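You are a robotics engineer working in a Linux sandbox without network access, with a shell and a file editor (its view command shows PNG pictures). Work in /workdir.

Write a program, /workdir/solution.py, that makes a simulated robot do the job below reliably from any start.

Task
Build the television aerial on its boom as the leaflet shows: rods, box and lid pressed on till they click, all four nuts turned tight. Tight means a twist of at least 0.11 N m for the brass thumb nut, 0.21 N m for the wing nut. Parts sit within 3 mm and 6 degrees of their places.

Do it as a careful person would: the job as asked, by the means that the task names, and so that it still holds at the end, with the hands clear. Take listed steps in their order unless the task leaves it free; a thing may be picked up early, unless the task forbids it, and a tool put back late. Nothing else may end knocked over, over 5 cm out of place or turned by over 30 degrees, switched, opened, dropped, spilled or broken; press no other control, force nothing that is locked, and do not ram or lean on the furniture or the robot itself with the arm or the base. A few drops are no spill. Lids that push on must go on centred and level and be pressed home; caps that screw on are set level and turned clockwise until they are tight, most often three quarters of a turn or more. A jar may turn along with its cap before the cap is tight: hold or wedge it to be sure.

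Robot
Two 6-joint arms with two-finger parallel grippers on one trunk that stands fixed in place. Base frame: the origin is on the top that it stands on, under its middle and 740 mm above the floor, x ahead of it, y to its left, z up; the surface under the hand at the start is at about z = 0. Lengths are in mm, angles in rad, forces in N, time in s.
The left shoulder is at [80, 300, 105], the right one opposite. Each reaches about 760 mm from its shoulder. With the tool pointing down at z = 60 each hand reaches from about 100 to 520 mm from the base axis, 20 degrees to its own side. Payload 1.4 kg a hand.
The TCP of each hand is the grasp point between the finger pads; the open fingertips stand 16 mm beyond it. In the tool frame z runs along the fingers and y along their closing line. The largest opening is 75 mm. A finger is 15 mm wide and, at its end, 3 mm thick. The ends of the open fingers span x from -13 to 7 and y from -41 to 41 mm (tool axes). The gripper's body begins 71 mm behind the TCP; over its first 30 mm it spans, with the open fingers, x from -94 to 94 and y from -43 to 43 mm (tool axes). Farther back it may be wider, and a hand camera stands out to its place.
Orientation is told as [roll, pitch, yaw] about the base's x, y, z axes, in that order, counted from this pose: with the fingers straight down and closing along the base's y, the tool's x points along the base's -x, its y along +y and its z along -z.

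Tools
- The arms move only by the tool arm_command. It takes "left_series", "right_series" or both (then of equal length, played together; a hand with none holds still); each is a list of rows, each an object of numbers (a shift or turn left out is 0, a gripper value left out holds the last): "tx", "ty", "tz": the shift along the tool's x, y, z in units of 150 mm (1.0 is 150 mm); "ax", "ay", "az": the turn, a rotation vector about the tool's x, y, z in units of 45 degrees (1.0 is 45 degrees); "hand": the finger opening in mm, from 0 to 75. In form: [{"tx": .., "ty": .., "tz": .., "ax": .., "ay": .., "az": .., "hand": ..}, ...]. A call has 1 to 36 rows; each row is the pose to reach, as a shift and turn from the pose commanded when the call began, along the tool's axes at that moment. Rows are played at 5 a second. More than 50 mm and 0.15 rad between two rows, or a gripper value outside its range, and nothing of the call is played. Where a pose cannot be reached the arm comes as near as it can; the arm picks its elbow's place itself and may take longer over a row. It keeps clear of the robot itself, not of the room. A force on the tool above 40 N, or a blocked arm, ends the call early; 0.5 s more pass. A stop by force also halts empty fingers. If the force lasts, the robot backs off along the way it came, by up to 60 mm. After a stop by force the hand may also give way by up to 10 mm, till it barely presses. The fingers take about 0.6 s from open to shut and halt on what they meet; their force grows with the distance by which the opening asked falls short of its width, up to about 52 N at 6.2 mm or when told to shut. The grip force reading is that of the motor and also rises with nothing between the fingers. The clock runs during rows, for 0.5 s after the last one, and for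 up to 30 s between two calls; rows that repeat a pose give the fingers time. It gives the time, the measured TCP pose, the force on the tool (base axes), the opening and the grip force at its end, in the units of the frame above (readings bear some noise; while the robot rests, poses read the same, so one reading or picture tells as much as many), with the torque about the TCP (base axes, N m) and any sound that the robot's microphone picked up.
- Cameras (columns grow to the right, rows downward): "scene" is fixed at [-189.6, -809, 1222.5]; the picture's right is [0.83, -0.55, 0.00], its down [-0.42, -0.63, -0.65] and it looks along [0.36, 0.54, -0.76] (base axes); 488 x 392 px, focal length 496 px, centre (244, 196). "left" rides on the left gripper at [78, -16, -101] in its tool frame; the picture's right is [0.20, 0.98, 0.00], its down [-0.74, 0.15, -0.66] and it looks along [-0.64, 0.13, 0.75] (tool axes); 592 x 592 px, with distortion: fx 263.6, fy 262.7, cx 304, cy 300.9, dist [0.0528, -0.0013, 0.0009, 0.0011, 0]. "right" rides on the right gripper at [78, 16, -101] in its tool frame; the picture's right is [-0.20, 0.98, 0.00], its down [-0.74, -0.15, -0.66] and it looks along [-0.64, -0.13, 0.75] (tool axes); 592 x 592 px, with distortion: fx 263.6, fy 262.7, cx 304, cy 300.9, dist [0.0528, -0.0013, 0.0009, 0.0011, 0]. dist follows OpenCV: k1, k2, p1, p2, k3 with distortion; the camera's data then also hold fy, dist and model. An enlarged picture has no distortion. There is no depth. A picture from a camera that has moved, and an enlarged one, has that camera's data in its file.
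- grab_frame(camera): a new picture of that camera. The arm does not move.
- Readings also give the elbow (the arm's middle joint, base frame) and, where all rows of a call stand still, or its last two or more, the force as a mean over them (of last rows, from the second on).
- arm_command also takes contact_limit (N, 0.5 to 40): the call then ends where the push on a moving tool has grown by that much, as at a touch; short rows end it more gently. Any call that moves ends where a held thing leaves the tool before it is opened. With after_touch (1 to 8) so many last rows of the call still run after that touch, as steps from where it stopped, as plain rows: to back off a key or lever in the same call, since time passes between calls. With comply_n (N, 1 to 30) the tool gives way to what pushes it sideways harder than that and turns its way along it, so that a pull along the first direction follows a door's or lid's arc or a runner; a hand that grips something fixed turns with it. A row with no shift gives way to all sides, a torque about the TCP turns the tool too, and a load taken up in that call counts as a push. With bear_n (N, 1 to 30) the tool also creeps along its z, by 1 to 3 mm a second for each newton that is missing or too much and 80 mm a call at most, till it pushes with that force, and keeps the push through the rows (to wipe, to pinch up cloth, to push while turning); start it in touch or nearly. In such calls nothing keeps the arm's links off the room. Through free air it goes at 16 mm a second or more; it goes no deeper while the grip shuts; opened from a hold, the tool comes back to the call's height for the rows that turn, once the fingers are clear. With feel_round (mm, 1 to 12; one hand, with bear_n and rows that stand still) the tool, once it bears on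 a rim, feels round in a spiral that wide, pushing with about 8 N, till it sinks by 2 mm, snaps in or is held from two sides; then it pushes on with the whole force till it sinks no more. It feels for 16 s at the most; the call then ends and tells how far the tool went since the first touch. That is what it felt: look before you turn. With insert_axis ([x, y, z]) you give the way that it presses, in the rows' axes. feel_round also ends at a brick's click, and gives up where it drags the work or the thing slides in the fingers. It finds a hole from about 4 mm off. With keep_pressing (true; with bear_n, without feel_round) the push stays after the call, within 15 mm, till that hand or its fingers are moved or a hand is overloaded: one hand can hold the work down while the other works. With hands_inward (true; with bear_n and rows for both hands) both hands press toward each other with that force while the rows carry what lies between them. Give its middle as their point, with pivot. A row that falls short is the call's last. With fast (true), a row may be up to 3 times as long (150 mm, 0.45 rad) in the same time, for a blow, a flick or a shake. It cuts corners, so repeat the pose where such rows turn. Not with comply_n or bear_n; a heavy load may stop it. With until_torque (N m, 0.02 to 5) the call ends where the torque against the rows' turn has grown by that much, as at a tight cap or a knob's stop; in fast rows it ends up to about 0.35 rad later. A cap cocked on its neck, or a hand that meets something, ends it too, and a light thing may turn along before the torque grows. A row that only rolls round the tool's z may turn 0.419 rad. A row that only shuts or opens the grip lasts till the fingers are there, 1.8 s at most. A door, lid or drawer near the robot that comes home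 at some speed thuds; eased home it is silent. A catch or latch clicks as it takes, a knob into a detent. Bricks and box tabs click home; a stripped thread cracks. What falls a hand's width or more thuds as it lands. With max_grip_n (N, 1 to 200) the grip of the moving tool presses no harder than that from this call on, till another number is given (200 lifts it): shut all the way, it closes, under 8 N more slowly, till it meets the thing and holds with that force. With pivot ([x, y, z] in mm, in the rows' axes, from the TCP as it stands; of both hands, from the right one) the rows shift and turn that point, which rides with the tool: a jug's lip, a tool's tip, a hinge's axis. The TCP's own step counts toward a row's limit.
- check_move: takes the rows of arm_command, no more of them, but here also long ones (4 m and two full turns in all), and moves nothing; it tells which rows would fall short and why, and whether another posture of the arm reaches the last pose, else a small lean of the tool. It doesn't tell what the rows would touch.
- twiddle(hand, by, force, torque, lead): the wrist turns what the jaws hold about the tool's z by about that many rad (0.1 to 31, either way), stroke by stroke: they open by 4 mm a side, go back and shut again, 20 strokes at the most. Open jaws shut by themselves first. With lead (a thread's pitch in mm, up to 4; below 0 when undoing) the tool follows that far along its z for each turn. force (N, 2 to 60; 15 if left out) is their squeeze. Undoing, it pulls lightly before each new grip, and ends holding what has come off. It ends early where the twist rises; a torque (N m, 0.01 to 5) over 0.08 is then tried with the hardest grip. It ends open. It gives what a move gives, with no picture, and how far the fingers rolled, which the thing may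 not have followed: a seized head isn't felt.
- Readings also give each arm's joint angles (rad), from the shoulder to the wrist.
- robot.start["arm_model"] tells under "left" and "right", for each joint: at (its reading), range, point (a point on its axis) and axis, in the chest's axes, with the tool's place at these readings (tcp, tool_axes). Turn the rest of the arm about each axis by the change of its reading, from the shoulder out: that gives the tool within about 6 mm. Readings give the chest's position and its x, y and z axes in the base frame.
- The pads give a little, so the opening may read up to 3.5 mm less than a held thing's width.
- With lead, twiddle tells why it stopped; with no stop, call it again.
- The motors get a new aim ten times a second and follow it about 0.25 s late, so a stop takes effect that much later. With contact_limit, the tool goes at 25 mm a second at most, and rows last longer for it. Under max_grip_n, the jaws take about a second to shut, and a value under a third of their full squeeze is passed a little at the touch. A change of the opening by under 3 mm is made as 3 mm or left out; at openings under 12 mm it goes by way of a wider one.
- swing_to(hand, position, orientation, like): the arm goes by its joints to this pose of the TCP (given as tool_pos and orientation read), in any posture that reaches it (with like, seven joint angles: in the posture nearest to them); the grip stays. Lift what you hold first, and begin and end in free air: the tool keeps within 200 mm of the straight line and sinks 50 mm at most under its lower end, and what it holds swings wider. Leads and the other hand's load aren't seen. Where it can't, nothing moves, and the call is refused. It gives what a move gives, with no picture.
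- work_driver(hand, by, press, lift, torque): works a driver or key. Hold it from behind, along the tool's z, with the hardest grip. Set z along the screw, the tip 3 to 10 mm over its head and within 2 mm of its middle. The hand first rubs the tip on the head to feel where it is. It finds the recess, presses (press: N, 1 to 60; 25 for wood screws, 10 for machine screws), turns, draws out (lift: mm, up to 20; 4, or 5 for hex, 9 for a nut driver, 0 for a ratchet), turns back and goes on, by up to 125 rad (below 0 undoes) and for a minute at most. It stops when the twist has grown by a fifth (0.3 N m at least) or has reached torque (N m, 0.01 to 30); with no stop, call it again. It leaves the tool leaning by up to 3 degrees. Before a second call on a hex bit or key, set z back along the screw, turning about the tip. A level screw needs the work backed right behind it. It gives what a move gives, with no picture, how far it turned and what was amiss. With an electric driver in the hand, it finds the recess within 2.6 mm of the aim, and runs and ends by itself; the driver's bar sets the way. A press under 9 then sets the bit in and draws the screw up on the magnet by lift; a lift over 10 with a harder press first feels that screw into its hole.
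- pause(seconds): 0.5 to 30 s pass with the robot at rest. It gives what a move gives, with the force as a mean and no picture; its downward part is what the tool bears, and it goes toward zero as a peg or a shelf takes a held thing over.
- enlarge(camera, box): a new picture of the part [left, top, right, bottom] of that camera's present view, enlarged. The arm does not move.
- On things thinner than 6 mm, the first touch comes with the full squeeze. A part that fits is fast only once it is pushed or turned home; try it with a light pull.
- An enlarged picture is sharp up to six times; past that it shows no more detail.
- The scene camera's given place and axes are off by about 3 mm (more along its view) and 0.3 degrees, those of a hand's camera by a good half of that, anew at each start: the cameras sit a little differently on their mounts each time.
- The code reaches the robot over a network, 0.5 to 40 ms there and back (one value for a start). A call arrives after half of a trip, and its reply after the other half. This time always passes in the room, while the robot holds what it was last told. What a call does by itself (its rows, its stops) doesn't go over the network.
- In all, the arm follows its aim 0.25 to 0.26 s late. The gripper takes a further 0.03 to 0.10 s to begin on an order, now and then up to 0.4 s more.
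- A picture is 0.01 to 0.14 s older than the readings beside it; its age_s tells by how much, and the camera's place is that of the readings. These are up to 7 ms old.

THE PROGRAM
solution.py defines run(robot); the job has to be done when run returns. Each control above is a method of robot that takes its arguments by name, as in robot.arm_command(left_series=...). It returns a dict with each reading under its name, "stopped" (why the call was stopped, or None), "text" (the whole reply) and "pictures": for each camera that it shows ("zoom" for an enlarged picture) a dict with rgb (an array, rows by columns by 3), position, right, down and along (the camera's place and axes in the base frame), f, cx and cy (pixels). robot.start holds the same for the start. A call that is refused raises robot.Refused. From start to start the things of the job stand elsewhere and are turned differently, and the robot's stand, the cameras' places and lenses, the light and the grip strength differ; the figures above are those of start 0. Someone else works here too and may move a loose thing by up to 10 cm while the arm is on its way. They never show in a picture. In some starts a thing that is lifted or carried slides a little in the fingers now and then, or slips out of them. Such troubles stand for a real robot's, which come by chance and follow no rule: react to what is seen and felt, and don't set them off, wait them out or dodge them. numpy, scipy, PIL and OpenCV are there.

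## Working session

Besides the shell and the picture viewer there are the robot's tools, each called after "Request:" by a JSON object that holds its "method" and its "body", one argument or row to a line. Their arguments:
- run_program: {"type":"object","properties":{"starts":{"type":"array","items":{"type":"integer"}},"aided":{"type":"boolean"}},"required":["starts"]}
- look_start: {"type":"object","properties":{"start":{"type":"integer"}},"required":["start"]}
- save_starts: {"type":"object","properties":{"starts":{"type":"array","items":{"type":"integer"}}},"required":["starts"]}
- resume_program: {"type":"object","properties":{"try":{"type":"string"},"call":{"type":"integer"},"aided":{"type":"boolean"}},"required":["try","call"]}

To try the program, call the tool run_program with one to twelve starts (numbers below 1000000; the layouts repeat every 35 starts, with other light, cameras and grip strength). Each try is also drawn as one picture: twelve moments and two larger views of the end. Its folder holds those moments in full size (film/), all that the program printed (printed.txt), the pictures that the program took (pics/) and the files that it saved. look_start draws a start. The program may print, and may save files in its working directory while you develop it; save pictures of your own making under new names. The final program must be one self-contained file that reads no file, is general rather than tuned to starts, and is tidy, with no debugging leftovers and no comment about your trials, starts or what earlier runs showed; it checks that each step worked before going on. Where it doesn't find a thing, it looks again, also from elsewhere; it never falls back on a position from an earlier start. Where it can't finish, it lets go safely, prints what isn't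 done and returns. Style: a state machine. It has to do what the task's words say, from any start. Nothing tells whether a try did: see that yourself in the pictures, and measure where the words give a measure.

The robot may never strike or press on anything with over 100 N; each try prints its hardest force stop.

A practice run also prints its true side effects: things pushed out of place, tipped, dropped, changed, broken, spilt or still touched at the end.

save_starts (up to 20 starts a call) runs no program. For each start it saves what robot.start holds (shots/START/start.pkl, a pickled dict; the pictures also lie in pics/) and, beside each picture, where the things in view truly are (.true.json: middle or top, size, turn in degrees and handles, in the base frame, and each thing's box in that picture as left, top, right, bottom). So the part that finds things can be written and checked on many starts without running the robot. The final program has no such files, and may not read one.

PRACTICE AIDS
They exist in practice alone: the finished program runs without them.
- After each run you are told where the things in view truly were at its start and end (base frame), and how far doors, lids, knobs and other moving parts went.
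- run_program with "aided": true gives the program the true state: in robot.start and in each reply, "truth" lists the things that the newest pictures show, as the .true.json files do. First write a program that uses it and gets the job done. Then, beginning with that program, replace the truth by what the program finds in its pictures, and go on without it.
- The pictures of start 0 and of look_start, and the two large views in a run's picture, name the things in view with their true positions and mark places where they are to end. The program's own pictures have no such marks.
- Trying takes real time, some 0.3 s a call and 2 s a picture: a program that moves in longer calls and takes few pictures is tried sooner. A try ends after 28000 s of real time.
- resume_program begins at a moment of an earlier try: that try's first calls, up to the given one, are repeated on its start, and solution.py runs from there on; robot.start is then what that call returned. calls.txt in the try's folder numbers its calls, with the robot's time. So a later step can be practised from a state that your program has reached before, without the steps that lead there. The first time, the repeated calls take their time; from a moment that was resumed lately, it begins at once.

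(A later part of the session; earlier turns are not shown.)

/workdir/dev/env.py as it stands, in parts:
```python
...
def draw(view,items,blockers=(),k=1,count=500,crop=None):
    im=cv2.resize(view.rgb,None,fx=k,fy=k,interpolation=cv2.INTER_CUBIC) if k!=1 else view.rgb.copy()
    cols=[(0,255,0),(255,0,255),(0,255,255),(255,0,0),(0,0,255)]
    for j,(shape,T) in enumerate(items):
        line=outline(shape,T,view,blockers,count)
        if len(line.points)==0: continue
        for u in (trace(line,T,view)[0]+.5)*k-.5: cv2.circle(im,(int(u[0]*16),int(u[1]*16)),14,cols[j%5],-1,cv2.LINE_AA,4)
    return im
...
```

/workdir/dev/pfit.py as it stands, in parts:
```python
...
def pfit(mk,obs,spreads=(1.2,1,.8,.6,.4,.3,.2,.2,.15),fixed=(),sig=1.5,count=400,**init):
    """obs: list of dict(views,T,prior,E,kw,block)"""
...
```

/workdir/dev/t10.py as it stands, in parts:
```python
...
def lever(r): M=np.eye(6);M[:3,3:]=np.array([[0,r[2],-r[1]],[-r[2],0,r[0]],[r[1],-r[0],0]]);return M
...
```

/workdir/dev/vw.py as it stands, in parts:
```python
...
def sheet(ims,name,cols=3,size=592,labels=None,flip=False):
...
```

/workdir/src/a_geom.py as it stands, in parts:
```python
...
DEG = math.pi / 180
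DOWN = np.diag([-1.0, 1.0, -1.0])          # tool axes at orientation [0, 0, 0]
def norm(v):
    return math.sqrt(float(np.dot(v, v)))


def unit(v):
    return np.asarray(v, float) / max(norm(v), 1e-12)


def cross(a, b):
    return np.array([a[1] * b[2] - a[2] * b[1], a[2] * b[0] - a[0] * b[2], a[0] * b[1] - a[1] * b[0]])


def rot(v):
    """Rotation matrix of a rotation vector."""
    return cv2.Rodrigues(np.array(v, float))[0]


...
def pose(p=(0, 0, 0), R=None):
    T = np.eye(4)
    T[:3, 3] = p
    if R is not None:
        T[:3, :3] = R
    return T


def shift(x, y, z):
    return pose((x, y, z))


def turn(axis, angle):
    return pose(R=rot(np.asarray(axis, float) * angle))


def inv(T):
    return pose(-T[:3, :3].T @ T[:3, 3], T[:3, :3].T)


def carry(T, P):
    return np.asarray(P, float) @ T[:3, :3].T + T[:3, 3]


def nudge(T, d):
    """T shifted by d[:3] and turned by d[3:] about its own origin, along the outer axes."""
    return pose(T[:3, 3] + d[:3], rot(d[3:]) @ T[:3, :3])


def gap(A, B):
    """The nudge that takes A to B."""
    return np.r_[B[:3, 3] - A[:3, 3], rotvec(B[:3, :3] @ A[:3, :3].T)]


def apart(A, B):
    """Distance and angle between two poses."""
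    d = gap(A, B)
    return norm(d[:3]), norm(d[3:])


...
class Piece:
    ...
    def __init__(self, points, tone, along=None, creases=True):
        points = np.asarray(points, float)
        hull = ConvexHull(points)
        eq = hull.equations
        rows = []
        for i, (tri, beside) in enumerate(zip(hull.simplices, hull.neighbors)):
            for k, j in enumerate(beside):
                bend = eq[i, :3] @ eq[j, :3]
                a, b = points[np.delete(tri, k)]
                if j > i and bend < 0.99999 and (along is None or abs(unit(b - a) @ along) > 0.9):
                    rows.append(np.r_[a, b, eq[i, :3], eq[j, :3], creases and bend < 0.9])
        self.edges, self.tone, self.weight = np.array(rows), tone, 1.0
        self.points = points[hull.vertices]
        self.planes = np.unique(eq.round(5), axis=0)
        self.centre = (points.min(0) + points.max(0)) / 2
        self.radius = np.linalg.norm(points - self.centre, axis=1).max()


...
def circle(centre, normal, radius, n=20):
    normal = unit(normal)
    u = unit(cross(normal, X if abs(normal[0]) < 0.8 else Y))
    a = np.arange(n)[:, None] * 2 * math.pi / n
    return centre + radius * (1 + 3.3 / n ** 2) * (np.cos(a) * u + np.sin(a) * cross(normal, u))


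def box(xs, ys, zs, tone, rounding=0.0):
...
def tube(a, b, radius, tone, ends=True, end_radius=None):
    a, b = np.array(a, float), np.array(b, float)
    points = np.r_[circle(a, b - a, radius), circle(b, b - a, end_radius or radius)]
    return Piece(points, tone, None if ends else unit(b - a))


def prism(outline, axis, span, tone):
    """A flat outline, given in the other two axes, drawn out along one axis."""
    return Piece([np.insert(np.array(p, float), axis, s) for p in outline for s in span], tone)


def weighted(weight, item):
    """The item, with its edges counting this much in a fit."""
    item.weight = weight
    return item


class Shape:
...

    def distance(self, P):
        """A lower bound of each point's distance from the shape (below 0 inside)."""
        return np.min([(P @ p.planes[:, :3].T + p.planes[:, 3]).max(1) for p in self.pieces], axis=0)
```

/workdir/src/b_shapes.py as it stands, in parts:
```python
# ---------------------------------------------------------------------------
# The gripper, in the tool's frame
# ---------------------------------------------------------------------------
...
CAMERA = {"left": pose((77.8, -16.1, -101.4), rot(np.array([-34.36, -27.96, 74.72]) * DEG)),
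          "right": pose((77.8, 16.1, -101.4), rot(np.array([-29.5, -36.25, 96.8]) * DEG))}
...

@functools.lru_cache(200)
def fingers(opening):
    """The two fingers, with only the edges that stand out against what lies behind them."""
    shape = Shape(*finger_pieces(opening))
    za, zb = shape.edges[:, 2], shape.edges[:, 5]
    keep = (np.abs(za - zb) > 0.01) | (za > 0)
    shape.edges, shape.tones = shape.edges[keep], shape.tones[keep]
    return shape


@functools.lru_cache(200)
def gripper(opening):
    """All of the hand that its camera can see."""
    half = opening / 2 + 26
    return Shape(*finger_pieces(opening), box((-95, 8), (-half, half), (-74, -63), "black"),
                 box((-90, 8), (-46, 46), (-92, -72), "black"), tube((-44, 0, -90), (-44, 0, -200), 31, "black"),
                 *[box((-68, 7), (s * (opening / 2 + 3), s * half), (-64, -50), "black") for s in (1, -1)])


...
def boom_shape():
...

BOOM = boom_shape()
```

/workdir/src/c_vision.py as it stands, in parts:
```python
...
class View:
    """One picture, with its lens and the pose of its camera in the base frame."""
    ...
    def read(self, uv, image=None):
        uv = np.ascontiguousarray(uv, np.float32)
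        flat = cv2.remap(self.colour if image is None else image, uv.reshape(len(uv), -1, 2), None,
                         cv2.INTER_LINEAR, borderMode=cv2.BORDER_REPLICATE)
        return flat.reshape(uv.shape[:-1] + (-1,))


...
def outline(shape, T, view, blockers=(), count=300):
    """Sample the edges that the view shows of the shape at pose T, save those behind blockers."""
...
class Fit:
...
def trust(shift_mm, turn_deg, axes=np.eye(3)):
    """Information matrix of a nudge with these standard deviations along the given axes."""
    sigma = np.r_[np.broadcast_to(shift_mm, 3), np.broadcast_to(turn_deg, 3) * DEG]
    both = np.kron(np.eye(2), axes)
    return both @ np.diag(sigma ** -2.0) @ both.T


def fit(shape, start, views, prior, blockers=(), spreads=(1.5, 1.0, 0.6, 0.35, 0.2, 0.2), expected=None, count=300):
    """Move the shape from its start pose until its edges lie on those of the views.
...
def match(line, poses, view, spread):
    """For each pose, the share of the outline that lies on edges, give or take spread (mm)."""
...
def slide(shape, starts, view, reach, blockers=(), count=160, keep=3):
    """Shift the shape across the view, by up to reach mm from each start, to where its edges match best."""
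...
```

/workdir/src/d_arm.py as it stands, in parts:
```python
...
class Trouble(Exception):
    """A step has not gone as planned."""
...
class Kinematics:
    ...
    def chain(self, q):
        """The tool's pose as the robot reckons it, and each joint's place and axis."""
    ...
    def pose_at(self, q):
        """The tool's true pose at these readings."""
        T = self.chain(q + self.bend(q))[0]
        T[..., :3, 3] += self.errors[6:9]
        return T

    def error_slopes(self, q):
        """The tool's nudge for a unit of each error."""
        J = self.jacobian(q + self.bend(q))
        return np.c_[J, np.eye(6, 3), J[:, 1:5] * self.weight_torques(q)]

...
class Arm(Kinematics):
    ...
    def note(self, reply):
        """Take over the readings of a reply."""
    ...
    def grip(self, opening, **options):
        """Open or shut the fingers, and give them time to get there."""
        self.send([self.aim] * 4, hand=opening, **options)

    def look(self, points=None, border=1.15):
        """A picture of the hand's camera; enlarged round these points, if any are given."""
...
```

View /workdir/v/a.jpg

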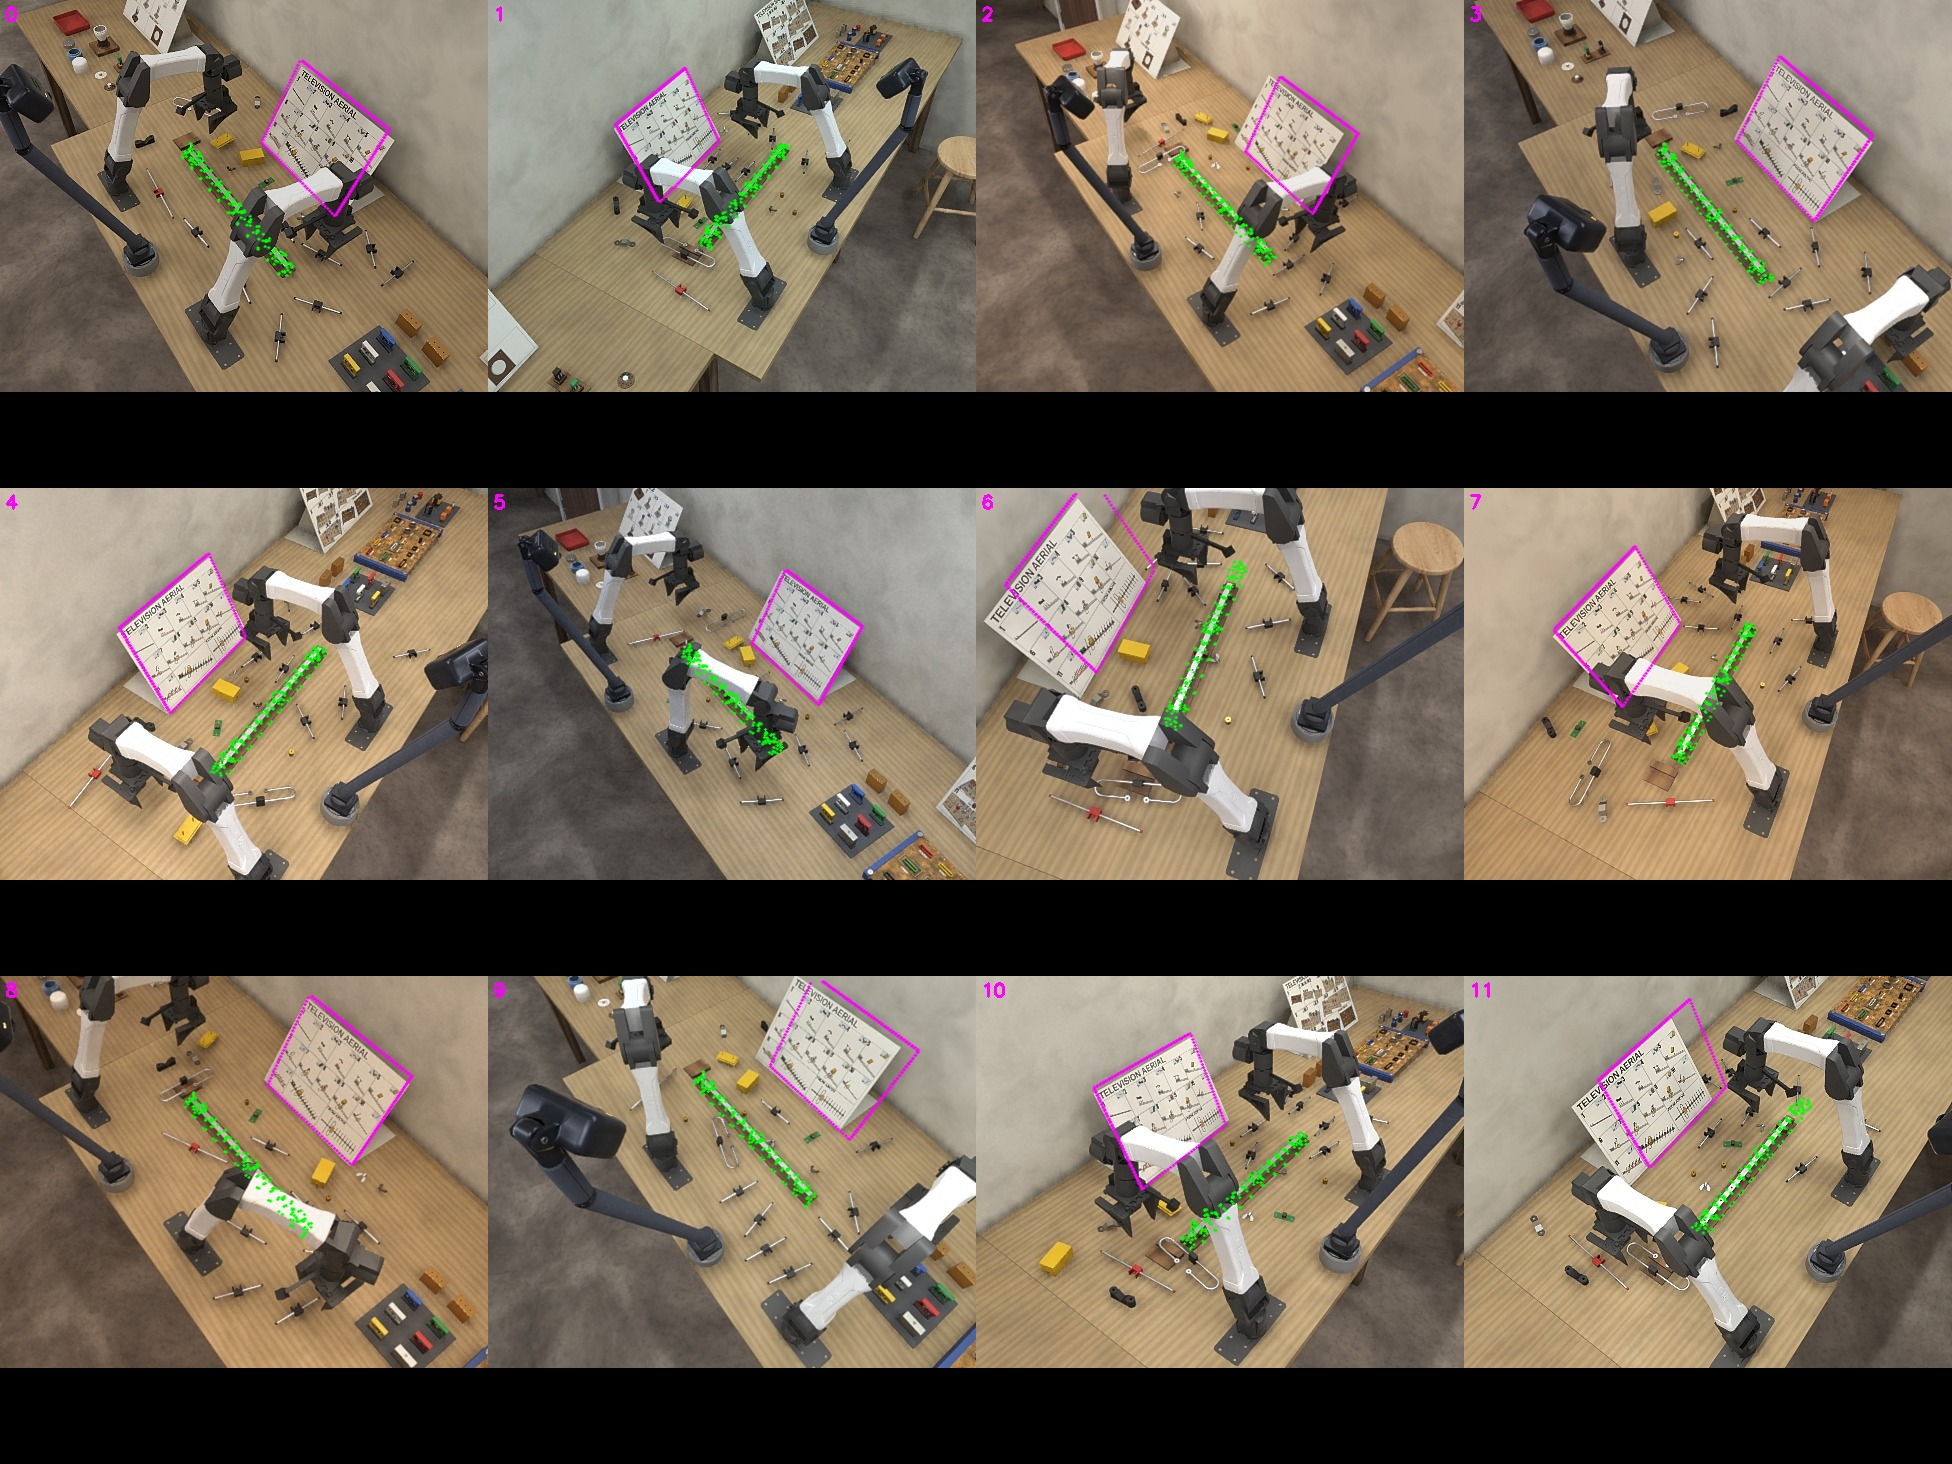

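```bash
cd /workdir; export OMP_NUM_THREADS=1 OPENBLAS_NUM_THREADS=1; python - <<'E'
import re
s=open('src/a_geom.py').read()
s=s.replace('''        self.points = points[hull.vertices]
''','''        self.points, self.triangles = points[hull.vertices], points[hull.simplices]
''')
s=s.replace('''def apart(A, B):''','''def lever(arm):
    """Turns a nudge about one point into the same nudge about the point that lies arm beyond it."""
    M = np.eye(6)
    M[:3, 3:] = np.cross(np.eye(3), arm).T
    return M


def apart(A, B):''')
s=s.replace('''    def distance(self, P):''','''    def skin(self, spacing):
        """Points spread over the surface, about this far apart."""
        points = [self.points]
        for a, b, c in np.vstack([p.triangles for p in self.pieces]):
            n = 1 + int(1.5 * max(norm(b - a), norm(c - a), norm(c - b)) / spacing)
            points.append([a + (i * (b - a) + j * (c - a)) / n for i in range(n + 1) for j in range(n + 1 - i)])
        points = np.vstack(points)
        return points[np.unique(np.floor(points / spacing), axis=0, return_index=True)[1]]

    def distance(self, P):''')
open('src/a_geom.py','w').write(s)
s=open('src/b_shapes.py').read()
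s=s.replace('''BOOM = boom_shape()
''','''BOOM = boom_shape()
STEP = Shape(box((-35, 35), (308, 358), (0, 6), "wood"), box((-35, 35), (308, 324), (5, 14), "wood"))
LEAFLET = Shape(prism([(248, 0), (251, 0), (393, 290), (390, 290)], 1, (-200, 200), "white"))
''')
s=s.replace('''# ---------------------------------------------------------------------------
# The boom and''','''@functools.lru_cache(200)
def hand_points(opening):
    """Points on the fingers, and on the rest of the hand with its camera and wrist."""
    rest = Shape(*gripper(opening).pieces[4:], tube((-44, 0, -125), (78, 0, -104), 8, "black"),
                 box((63, 93), (-31, 31), (-116, -86), "black"), box((-120, -10), (-35, 35), (-200, -135), "black"))
    return fingers(opening).skin(4), rest.skin(14)


# ---------------------------------------------------------------------------
# The boom and''')
open('src/b_shapes.py','w').write(s)
E
cat > src/e_room.py <<'E'
# ---------------------------------------------------------------------------
# Obstacles, as maps of heights, and ways between them
# ---------------------------------------------------------------------------

WORK_AREA = ((-265, 425), (-505, 600))       # the table's free part, in the boom's frame
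PARKED = np.array([-1.1, -0.1, 1.35, 1.2, math.pi / 2, 0.0])


class Heights:
    """The height of the obstacles over each square millimetre, with each widened by a margin."""
    CORNER, SIZE = np.array([-300, -1200]), (1300, 2400)

    def __init__(self, solids, margin):
        self.cells = np.zeros(self.SIZE, np.int16)
        for points in sorted(solids, key=lambda p: p[:, 2].max()):
            rim = cv2.convexHull(np.rint((points[:, :2] - self.CORNER)[:, ::-1] * 8).astype(np.int32))
            top = math.ceil(points[:, 2].max() - 0.3)
            cv2.fillConvexPoly(self.cells, rim, top, shift=3)
            cv2.polylines(self.cells, [rim], True, top, round(2 * margin), shift=3)

    def above(self, P):
        """How far each point lies above the obstacles."""
        i, j = np.moveaxis(np.clip(np.rint(P[..., :2] - self.CORNER), 0, np.subtract(self.SIZE, 1)).astype(int), -1, 0)
        return P[..., 2] - self.cells[i, j]

    def clearance(self, points, poses):
        """The least height of the points above the obstacles, at each of the poses."""
        return self.above(points @ poses[..., :3, :3].swapaxes(-1, -2) + poses[..., None, :3, 3]).min(-1)


def solids_of(shape, T):
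    return [carry(T, piece.points) for piece in shape.pieces]


def slab(xs, ys, top):
    return np.array([(x, y, top) for x in xs for y in ys], float)


def furniture(boom):
    """What stands round the work: the cradle, the leaflet, the wall, and other people's kits."""
    (_, back), (right, left) = WORK_AREA
    solids = [slab((x, back), (-203, 203), (x + 10 - 246) * 290 / 142) for x in range(246, 390, 10)]
    solids += [slab((back + 5, 700), (-1500, 1500), 900),
               slab((-130, back), (right - 10, -1500), 80), slab((230, back), (right - 170, -1500), 330),
               slab((-300, back), (left + 130, 1500), 170), slab((230, back), (left + 130, 1500), 330)]
    return [carry(boom, points) for points in solids] + solids_of(BOOM, boom) + solids_of(STEP, boom)


class Obstacles:
    """What one arm has to keep clear of while the other is parked."""

    def __init__(self, arm, solids):
        self.arm = arm
        x, y, _ = arm.base
        solids = solids + [circle((x, y, 150), Z, 48), circle((x, -y, 450), Z, 70),
                           slab((x - 70, x + 230), (-y * 1.2, -y * 2.3), 550), slab((-200, 55), (-90, 90), 500),
                           slab((x - 40, x + 40), (y - 102, y + 102), 8), slab((x - 40, x + 40), (-y - 102, -y + 102), 8)]
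        self.tight, self.loose = Heights(solids, 1.5), Heights(solids, 9)

    def bulk_clearance(self, q, T, opening):
        """Of the hand's body, the wrist and the forearm."""
        places = self.arm.chain(q)[1]
        spine = np.stack([places[..., 3, :] + (places[..., 2, :] - places[..., 3, :]) * t for t in (0, 0.3, 0.6)], -2)
        round_it = np.array([(0, 0, -40), (35, 0, -20), (-35, 0, -20), (0, 40, -20), (0, -40, -20)])
        links = self.loose.above(spine[..., None, :] + round_it).min((-1, -2))
        return np.minimum(links, self.loose.clearance(hand_points(round(opening))[1], T))

    def near_clearance(self, q, T, opening):
        """The hand's clearance where the fingers are meant to work close to things."""
        return np.minimum(self.tight.clearance(hand_points(round(opening))[0], T), self.bulk_clearance(q, T, opening) - 2)

    def far_clearance(self, q, T, opening, load=None):
        """The clearance of the hand, and of the points that it carries, for moving about."""
        points = hand_points(round(opening))[0][::3]
        points = points if load is None else np.r_[points, load]
        return np.minimum(self.loose.clearance(points, T), self.bulk_clearance(q, T, opening))

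    def way_to(self, goal, opening, load=None):
        """Postures that lead to the goal, by way of leaning the arm back as far as needed."""
        arm, best = self.arm, None
        ends = np.array([arm.q, goal])
        needed = np.minimum(self.far_clearance(ends, arm.pose_at(ends), opening, load) - 2, 15)
        for leans in sorted(itertools.product((0, 0.12, 0.3, 0.55), repeat=2), key=sum):
            for folded in (False, True):
                over = ends.copy()
                over[:, 1] = np.maximum(over[:, 1] - leans, np.minimum(over[:, 1], -0.45))
                middle = [np.r_[q[0], PARKED[1:4], q[4:]] for q in over] if folded else []
                path = joint_path(arm, [ends[0], over[0], *middle, over[1], ends[1]], 10)
                T = arm.pose_at(path)
                from_ends = np.linalg.norm(T[:, None, :3, 3] - T[None, [0, -1], :3, 3], axis=2)
                wanted = np.minimum((needed + 0.25 * from_ends).min(1), 15)
                short = (wanted - self.far_clearance(path, T, opening, load)).max() + (folded and sum(leans) < 0.6)
                if best is None or short < best[0]:
                    best = short, [ends[0], over[0], *middle, over[1], ends[1]]
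                if short <= 0:
                    return joint_path(arm, best[1], 36)
        if best[0] > 10:
            raise Trouble("there is no clear way")
        return joint_path(arm, best[1], 36)


def joint_path(kinematics, corners, step_mm):
    """Postures between the corners, so close that no point of the hand moves much more than a step."""
    path = []
    for a, b in zip(corners, corners[1:]):
        T = kinematics.chain(np.linspace(a, b, 5))[0]
        moves = np.array([apart(A, B) for A, B in zip(T, T[1:])]).max(0) * 4
        path += list(np.linspace(a, b, 1 + math.ceil(max(moves[0], 330 * moves[1]) / step_mm))[1:])
    return np.array(path or [corners[-1]])


def tool_axes(heading, lean=0.0, roll=0.0, side_lean=0.0):
    """The tool pointing down, rolled about itself, then leaned outward along the heading."""
    return rot(Z * heading) @ rot(-Y * lean) @ rot(X * side_lean) @ rot(Z * roll) @ DOWN


E
cat > src/f_calib.py <<'E'
# ---------------------------------------------------------------------------
# Finding the boom, and learning from it how far the arms' readings are off
# ---------------------------------------------------------------------------

JOINT_NOISE = 0.09 * DEG


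def find_station(view):
    """The boom's rough pose in the scene picture, and how well it and the leaflet behind it match there."""
    station = Shape(*BOOM.pieces, *STEP.pieces, weighted(4, LEAFLET.pieces[0]))
    found = []
    for middle in range(-400, 401, 100):
        line = outline(station, shift(330, middle, 0), view, count=300)
        poses = [shift(x, middle + y, 0) for x in range(250, 411, 5) for y in range(-50, 50, 5)]
        if len(line.points) > 100:
            scores = match(line, poses, view, 5)
            found.append((scores.max(), poses[np.argmax(scores)]))
    start = max(found, key=lambda item: item[0])[1]
    result = fit(station, start, [view], trust((10, 10, 2), (0.2, 0.2, 1)), spreads=(6, 5, 4, 3, 2, 2))
    return level(result.pose), result.score


def level(T):
    """The pose on the table that is nearest to T."""
    return pose((*T[:2, 3], 0), rot(Z * math.atan2(T[1, 0], T[0, 0])))


def mount_camera(arm):
    """Find where the camera sits on the hand, from the way that it sees the open fingers."""
    arm.grip(75)
    shape = fingers(round(arm.opening, 1))
    view = arm.look(carry(arm.pose, shape.points[shape.points[:, 2] > -20]), 1.25)
    view.pose = CAMERA[arm.side]
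    found = max((fit(shape, start, [view], trust(2, 0.17), spreads=(3, 2, 1.5, 1, 0.6, 0.3, 0.2), expected=np.eye(4))
                 for start in [np.eye(4)] + [T for _, T in slide(shape, [np.eye(4)], view, 7)]), key=lambda f: f.score)
    if found.score > 0.6:
        arm.mount = inv(found.pose) @ CAMERA[arm.side]
    return found.score > 0.6


class Calibration:
    """Least squares over both arms' errors and the boom's place on the table."""

    def __init__(self, arms, boom):
        self.arms, self.boom, self.sightings = arms, boom, []
        self.mean = np.r_[ERROR_MEAN, ERROR_MEAN, boom[:2, 3], math.atan2(boom[1, 0], boom[0, 0])]
        self.spread = np.r_[ERROR_SPREAD, ERROR_SPREAD, 10, 10, 0.7 * DEG]
        self.values, self.covariance = self.mean.copy(), np.diag(self.spread ** 2)

    def slopes(self, arm, q):
        """How the boom, as seen from this posture, departs from its pose with each unknown, and by noise."""
        to_boom = lever(self.boom[:3, 3] - arm.pose_at(q)[:3, 3])
        own = to_boom @ arm.error_slopes(q)
        A = np.zeros((6, len(self.values)))
        first = self.arms.index(arm) * len(ERROR_MEAN)
        A[:, first:first + len(ERROR_MEAN)], A[:, -3:] = own, -np.eye(6)[:, [0, 1, 5]]
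        return A, JOINT_NOISE ** 2 * own[:, :6] @ own[:, :6].T + to_boom @ np.linalg.inv(trust(0.3, 0.05)) @ to_boom.T

    def doubt(self, arm):
        """Covariance of the boom's pose as this arm's camera would see it now."""
        A, noise = self.slopes(arm, arm.q)
        return A @ self.covariance @ A.T + noise

    def sight(self, arm, view):
        """Find the boom in a view and add that to what is known.  Returns whether it was found."""
        doubt = self.doubt(arm)
        prior = np.linalg.inv(4 * doubt)
        found = seek(BOOM, self.boom, view, 4 * doubt, [(gripper(round(arm.opening)), arm.pose)])
        if found.score < 0.55 or found.seen < 150:
            return False
        info = found.info + 0.02 * prior
        seen = nudge(self.boom, np.linalg.solve(info, (found.info + prior) @ gap(self.boom, found.pose)))
        self.sightings.append((arm, arm.q, inv(arm.pose) @ seen, np.linalg.inv(info)))
        self.solve()
        return True

    def solve(self):
        for _ in range(3):
            H, g = np.diag(self.spread ** -2.0), (self.mean - self.values) / self.spread ** 2
            for arm, q, seen, covariance in self.sightings:
                A, noise = self.slopes(arm, q)
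                miss, W = gap(arm.pose_at(q) @ seen, self.boom), np.linalg.inv(covariance + noise)
                left = miss if len(self.sightings) > 8 else 0 * miss
                W = W / (1 + left @ W @ left / 30)
                H, g = H + A.T @ W @ A, g + A.T @ W @ miss
            self.covariance = np.linalg.inv(H)
            self.values = self.values + self.covariance @ g
            self.boom = pose((*self.values[-3:-1], 0), rot(Z * self.values[-1]))
            for arm, errors in zip(self.arms, np.split(self.values[:-3], 2)):
                arm.errors = errors
                arm.note(arm.reply)


E
cat >> src/c_vision.py <<'E'
def seek(shape, expected, view, covariance, blockers=(), count=400):
    """Fit a shape whose pose is known within this covariance, from the likeliest of many starts."""
    line = outline(shape, expected, view, blockers, 200)
    if len(line.points) < 10:
        return Fit(expected, 0.0, 0, np.zeros((6, 6)))
    middle = carry(expected, line.points.mean(0))
    to_middle, ray = lever(middle - expected[:3, 3]), unit(middle - view.pose[:3, 3])
    there = to_middle @ covariance @ to_middle.T
    across = np.eye(3) - np.outer(ray, ray)
    reach = 1.7 * math.sqrt(np.linalg.eigvalsh(across @ there[:3, :3] @ across)[-1])
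    spin, step = 1.5 * math.sqrt(ray @ there[3:, 3:] @ ray), 1.5 / line.points.std(0).max()
    turned = [pose(middle) @ turn(ray, k * step) @ pose(-middle) @ expected
              for k in range(-int(spin / step), int(spin / step) + 1)]
    starts = [expected] + [T for _, T in slide(shape, turned, view, max(reach, 1.5), blockers)]
    first = min(max(reach / 3, 1.0), 4.0)
    fits = [fit(shape, T, [view], np.linalg.inv(covariance), blockers, np.geomspace(first, 0.25, 8), expected, count)
            for T in starts]
    return max(fits, key=lambda found: found.score)


E
cat > dev/build.py <<'E'
import glob,sys
main=sys.argv[1] if len(sys.argv)>1 else None
parts=[open(f).read() for f in sorted(glob.glob('/workdir/src/[a-z]_*.py')) if not(main and '/z_' in f and 'NOZ' in open(main).read())]
if main: parts.append(open(main).read())
open('/workdir/solution.py','w').write(''.join(parts).rstrip()+'\n')
E
cat > dev/t16.py <<'E'
for f in('env','pfit'): exec(open(f'/workdir/dev/{f}.py').read())
ims=[]
for i in range(20):
    s=pickle.load(open(f'shots/{i}/start.pkl','rb'));v=View(s['pictures']['scene']);t=time.time()
    T,sc=find_station(v);print(i,T[:3,3],'%.2f %.2f'%(np.degrees(T[1,0]),sc),'%.1fs'%(time.time()-t))
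    ims.append(draw(v,[(BOOM,T),(LEAFLET,T),(STEP,T)],count=100))
sheet(ims,'a',cols=5,size=390)
print([len(p) for p in hand_points(30)])
E
python dev/t16.py
```

```text
0 [310.28  -3.73   0.  ] -0.19 0.61 0.8s
1 [317.56 -58.39   0.  ] -0.42 0.51 0.8s
2 [303.56  75.94   0.  ] -1.34 0.49 0.7s
3 [305.11 293.79   0.  ] 0.37 0.63 0.7s
4 [ 307.64 -158.6     0.  ] -0.46 0.58 0.8s
5 [ 312.83 -206.37    0.  ] -0.78 0.59 0.8s
6 [322.61 -68.43   0.  ] -0.13 0.59 0.7s
7 [312.99  43.12   0.  ] -0.23 0.61 0.7s
8 [ 318.73 -176.92    0.  ] -1.64 0.59 0.7s
9 [295.2  250.51   0.  ] 1.70 0.62 0.7s
10 [315.12 -60.8    0.  ] -0.51 0.57 0.7s
11 [319.72 -68.83   0.  ] 0.05 0.61 0.7s
12 [307.79   6.06   0.  ] 0.56 0.61 0.8s
13 [331.56 -67.6    0.  ] -1.01 0.66 0.7s
14 [274.85 255.21   0.  ] 0.22 0.54 0.7s
15 [301.56  -1.16   0.  ] -2.16 0.56 0.8s
16 [ 315.48 -216.4     0.  ] 0.24 0.52 0.8s
17 [308.01 -35.63   0.  ] -1.39 0.53 0.7s
18 [312.72 -76.83   0.  ] -0.33 0.48 0.7s
19 [292.04 -51.49   0.  ] -1.12 0.52 0.7s
[1124, 572]
```

View /workdir/v/a.jpg

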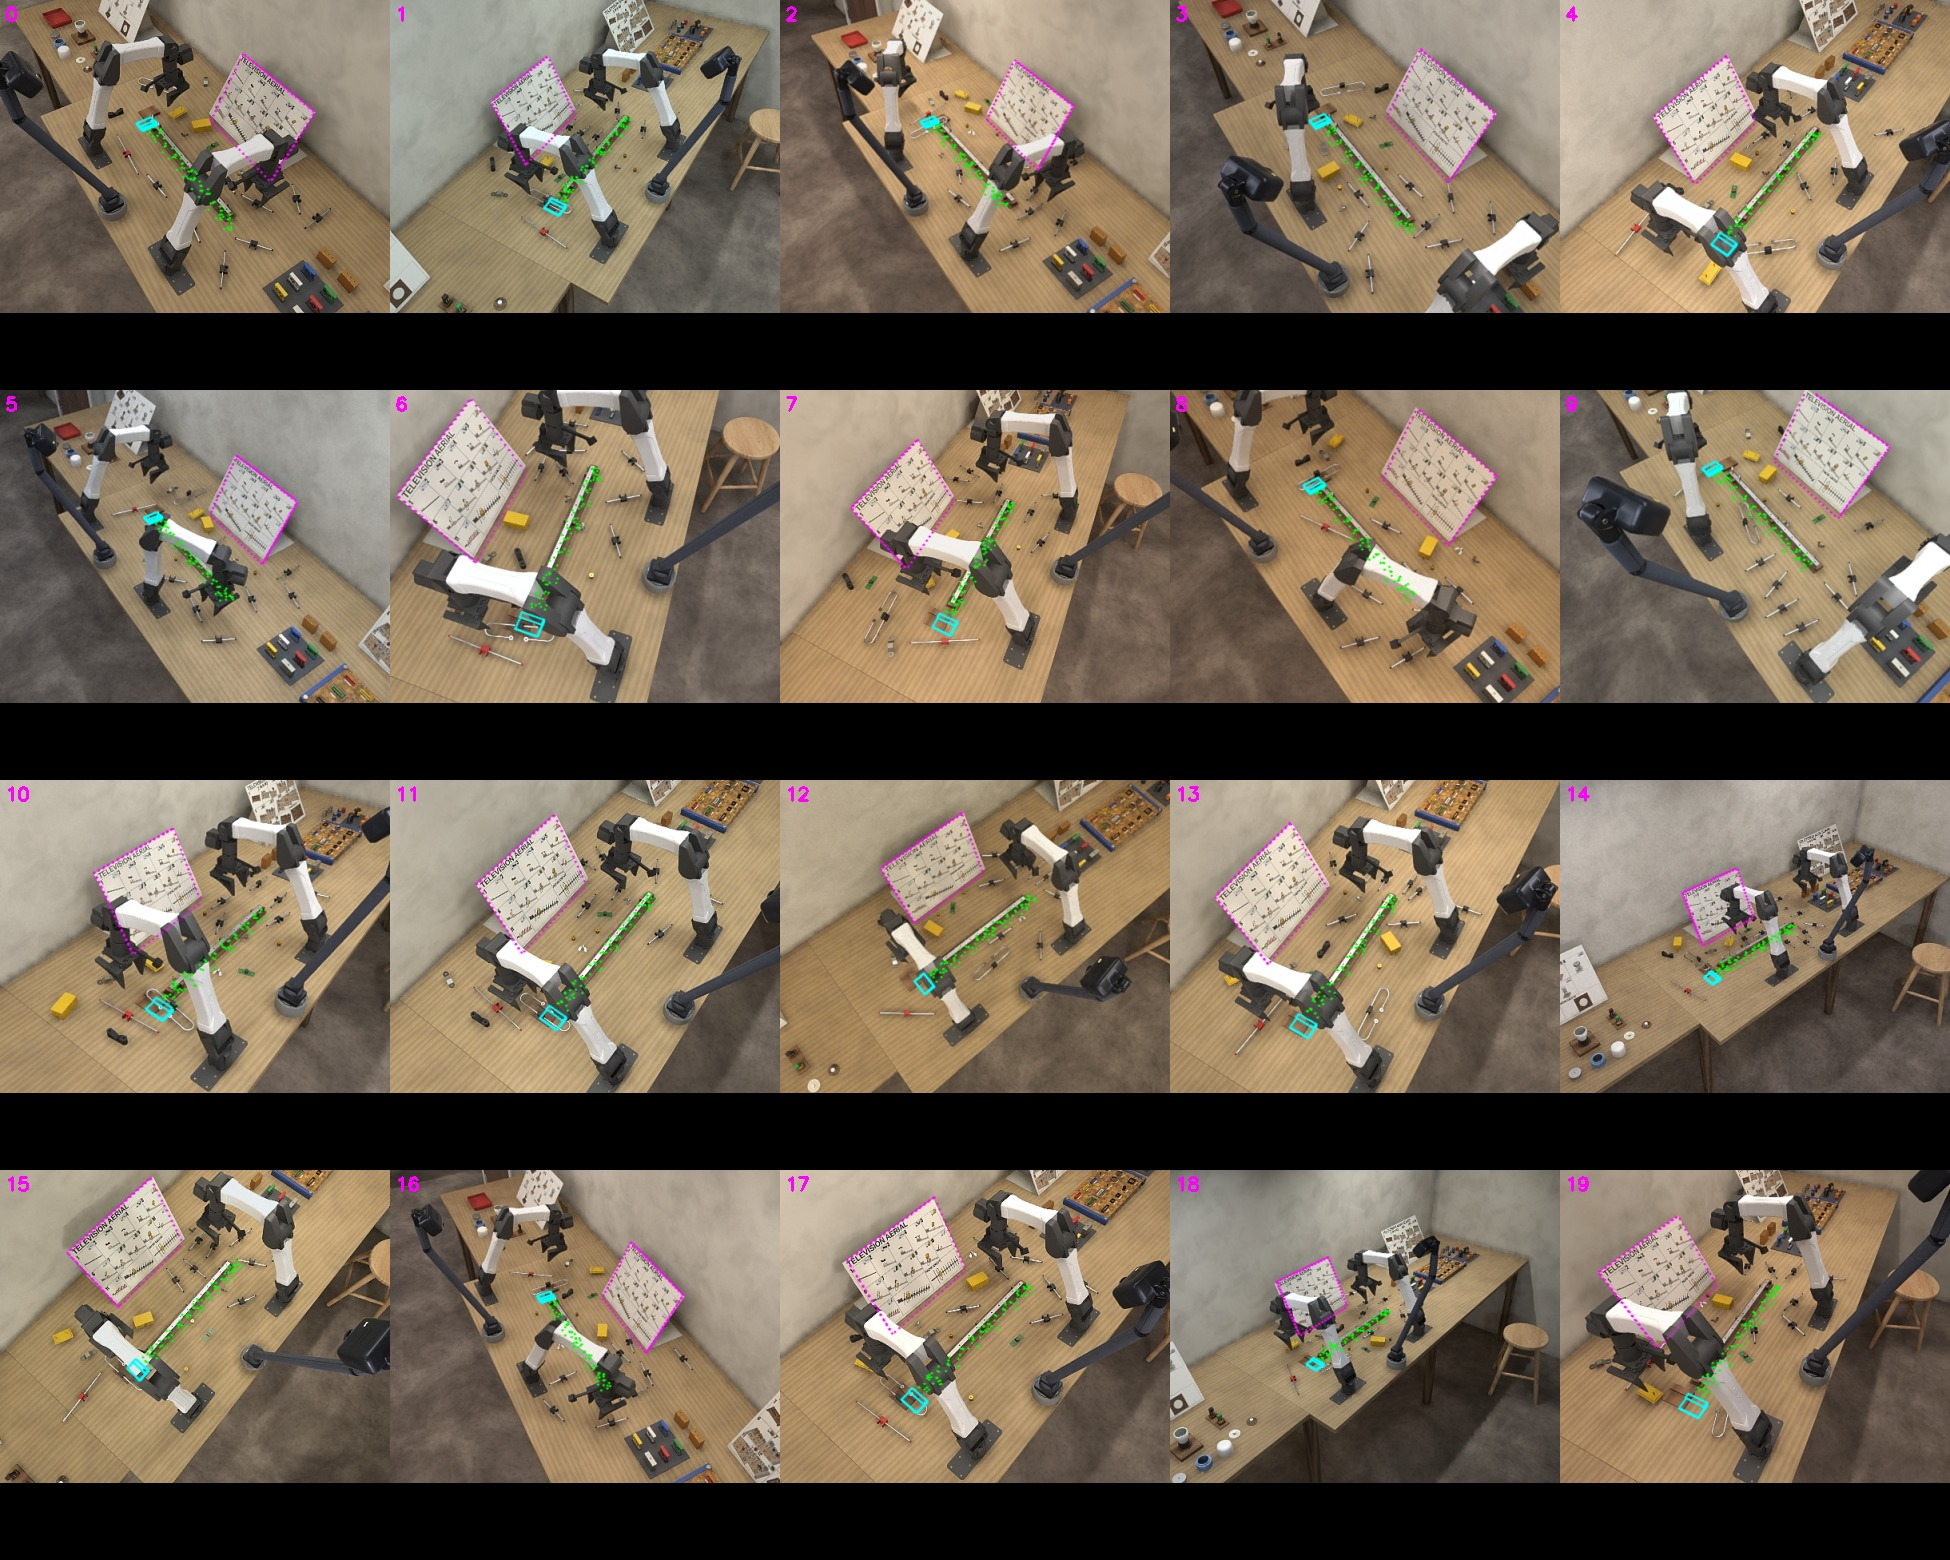

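```bash
cd /workdir; export OMP_NUM_THREADS=1 OPENBLAS_NUM_THREADS=1; cat > dev/t17.py <<'E'
for f in('env','pfit'): exec(open(f'/workdir/dev/{f}.py').read())
def mk_leaf(x0=248.,x1=360.,h=290.,y0=-200.,y1=200.): return Shape(prism([(x0,0),(x0+3,0),(x1+3,h),(x1,h)],1,(y0,y1),'white'))
obs=[];ims=[]
for i in range(20):
    s=pickle.load(open(f'shots/{i}/start.pkl','rb'));v=View(s['pictures']['scene'])
    T,sc=find_station(v);obs.append(dict(views=[v],T=shift(330,T[1,3],0),prior=trust((6,12,5),.3)))
par=pfit(mk_leaf,obs,spreads=(15,15,12,10,8,6,5,4,3,3,2,2),sig=40)
print([o['T'][:3,3].round() for o in obs])
sheet([draw(o['views'][0],[(BOOM,o['T']),(mk_leaf(**par),o['T'])],count=100) for o in obs[:8]],'a',cols=4,size=488)
E
python dev/t17.py
```

```text
mk_leaf score 0.83 x0=254.29?, x1=398.90?, h=268.65?, y0=-220.33?, y1=206.71?
[array([324.,  34.,   2.]), array([ 342., -102.,   -7.]), array([328., 127.,  -6.]), array([325., 331.,  -6.]), array([ 322., -184.,   -1.]), array([ 335., -163.,   -7.]), array([ 331., -102.,  -21.]), array([327.,  20.,   1.]), array([ 337., -143.,   -4.]), array([321., 282.,  -6.]), array([335., -93.,   5.]), array([ 322., -101.,  -10.]), array([318.,  -5.,  -8.]), array([ 383., -116.,  -98.]), array([314., 213.,  -6.]), array([330., -14., -23.]), array([ 332., -172.,   -7.]), array([333., -35., -12.]), array([ 341., -108.,   15.]), array([306., -61.,  -6.])]
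```

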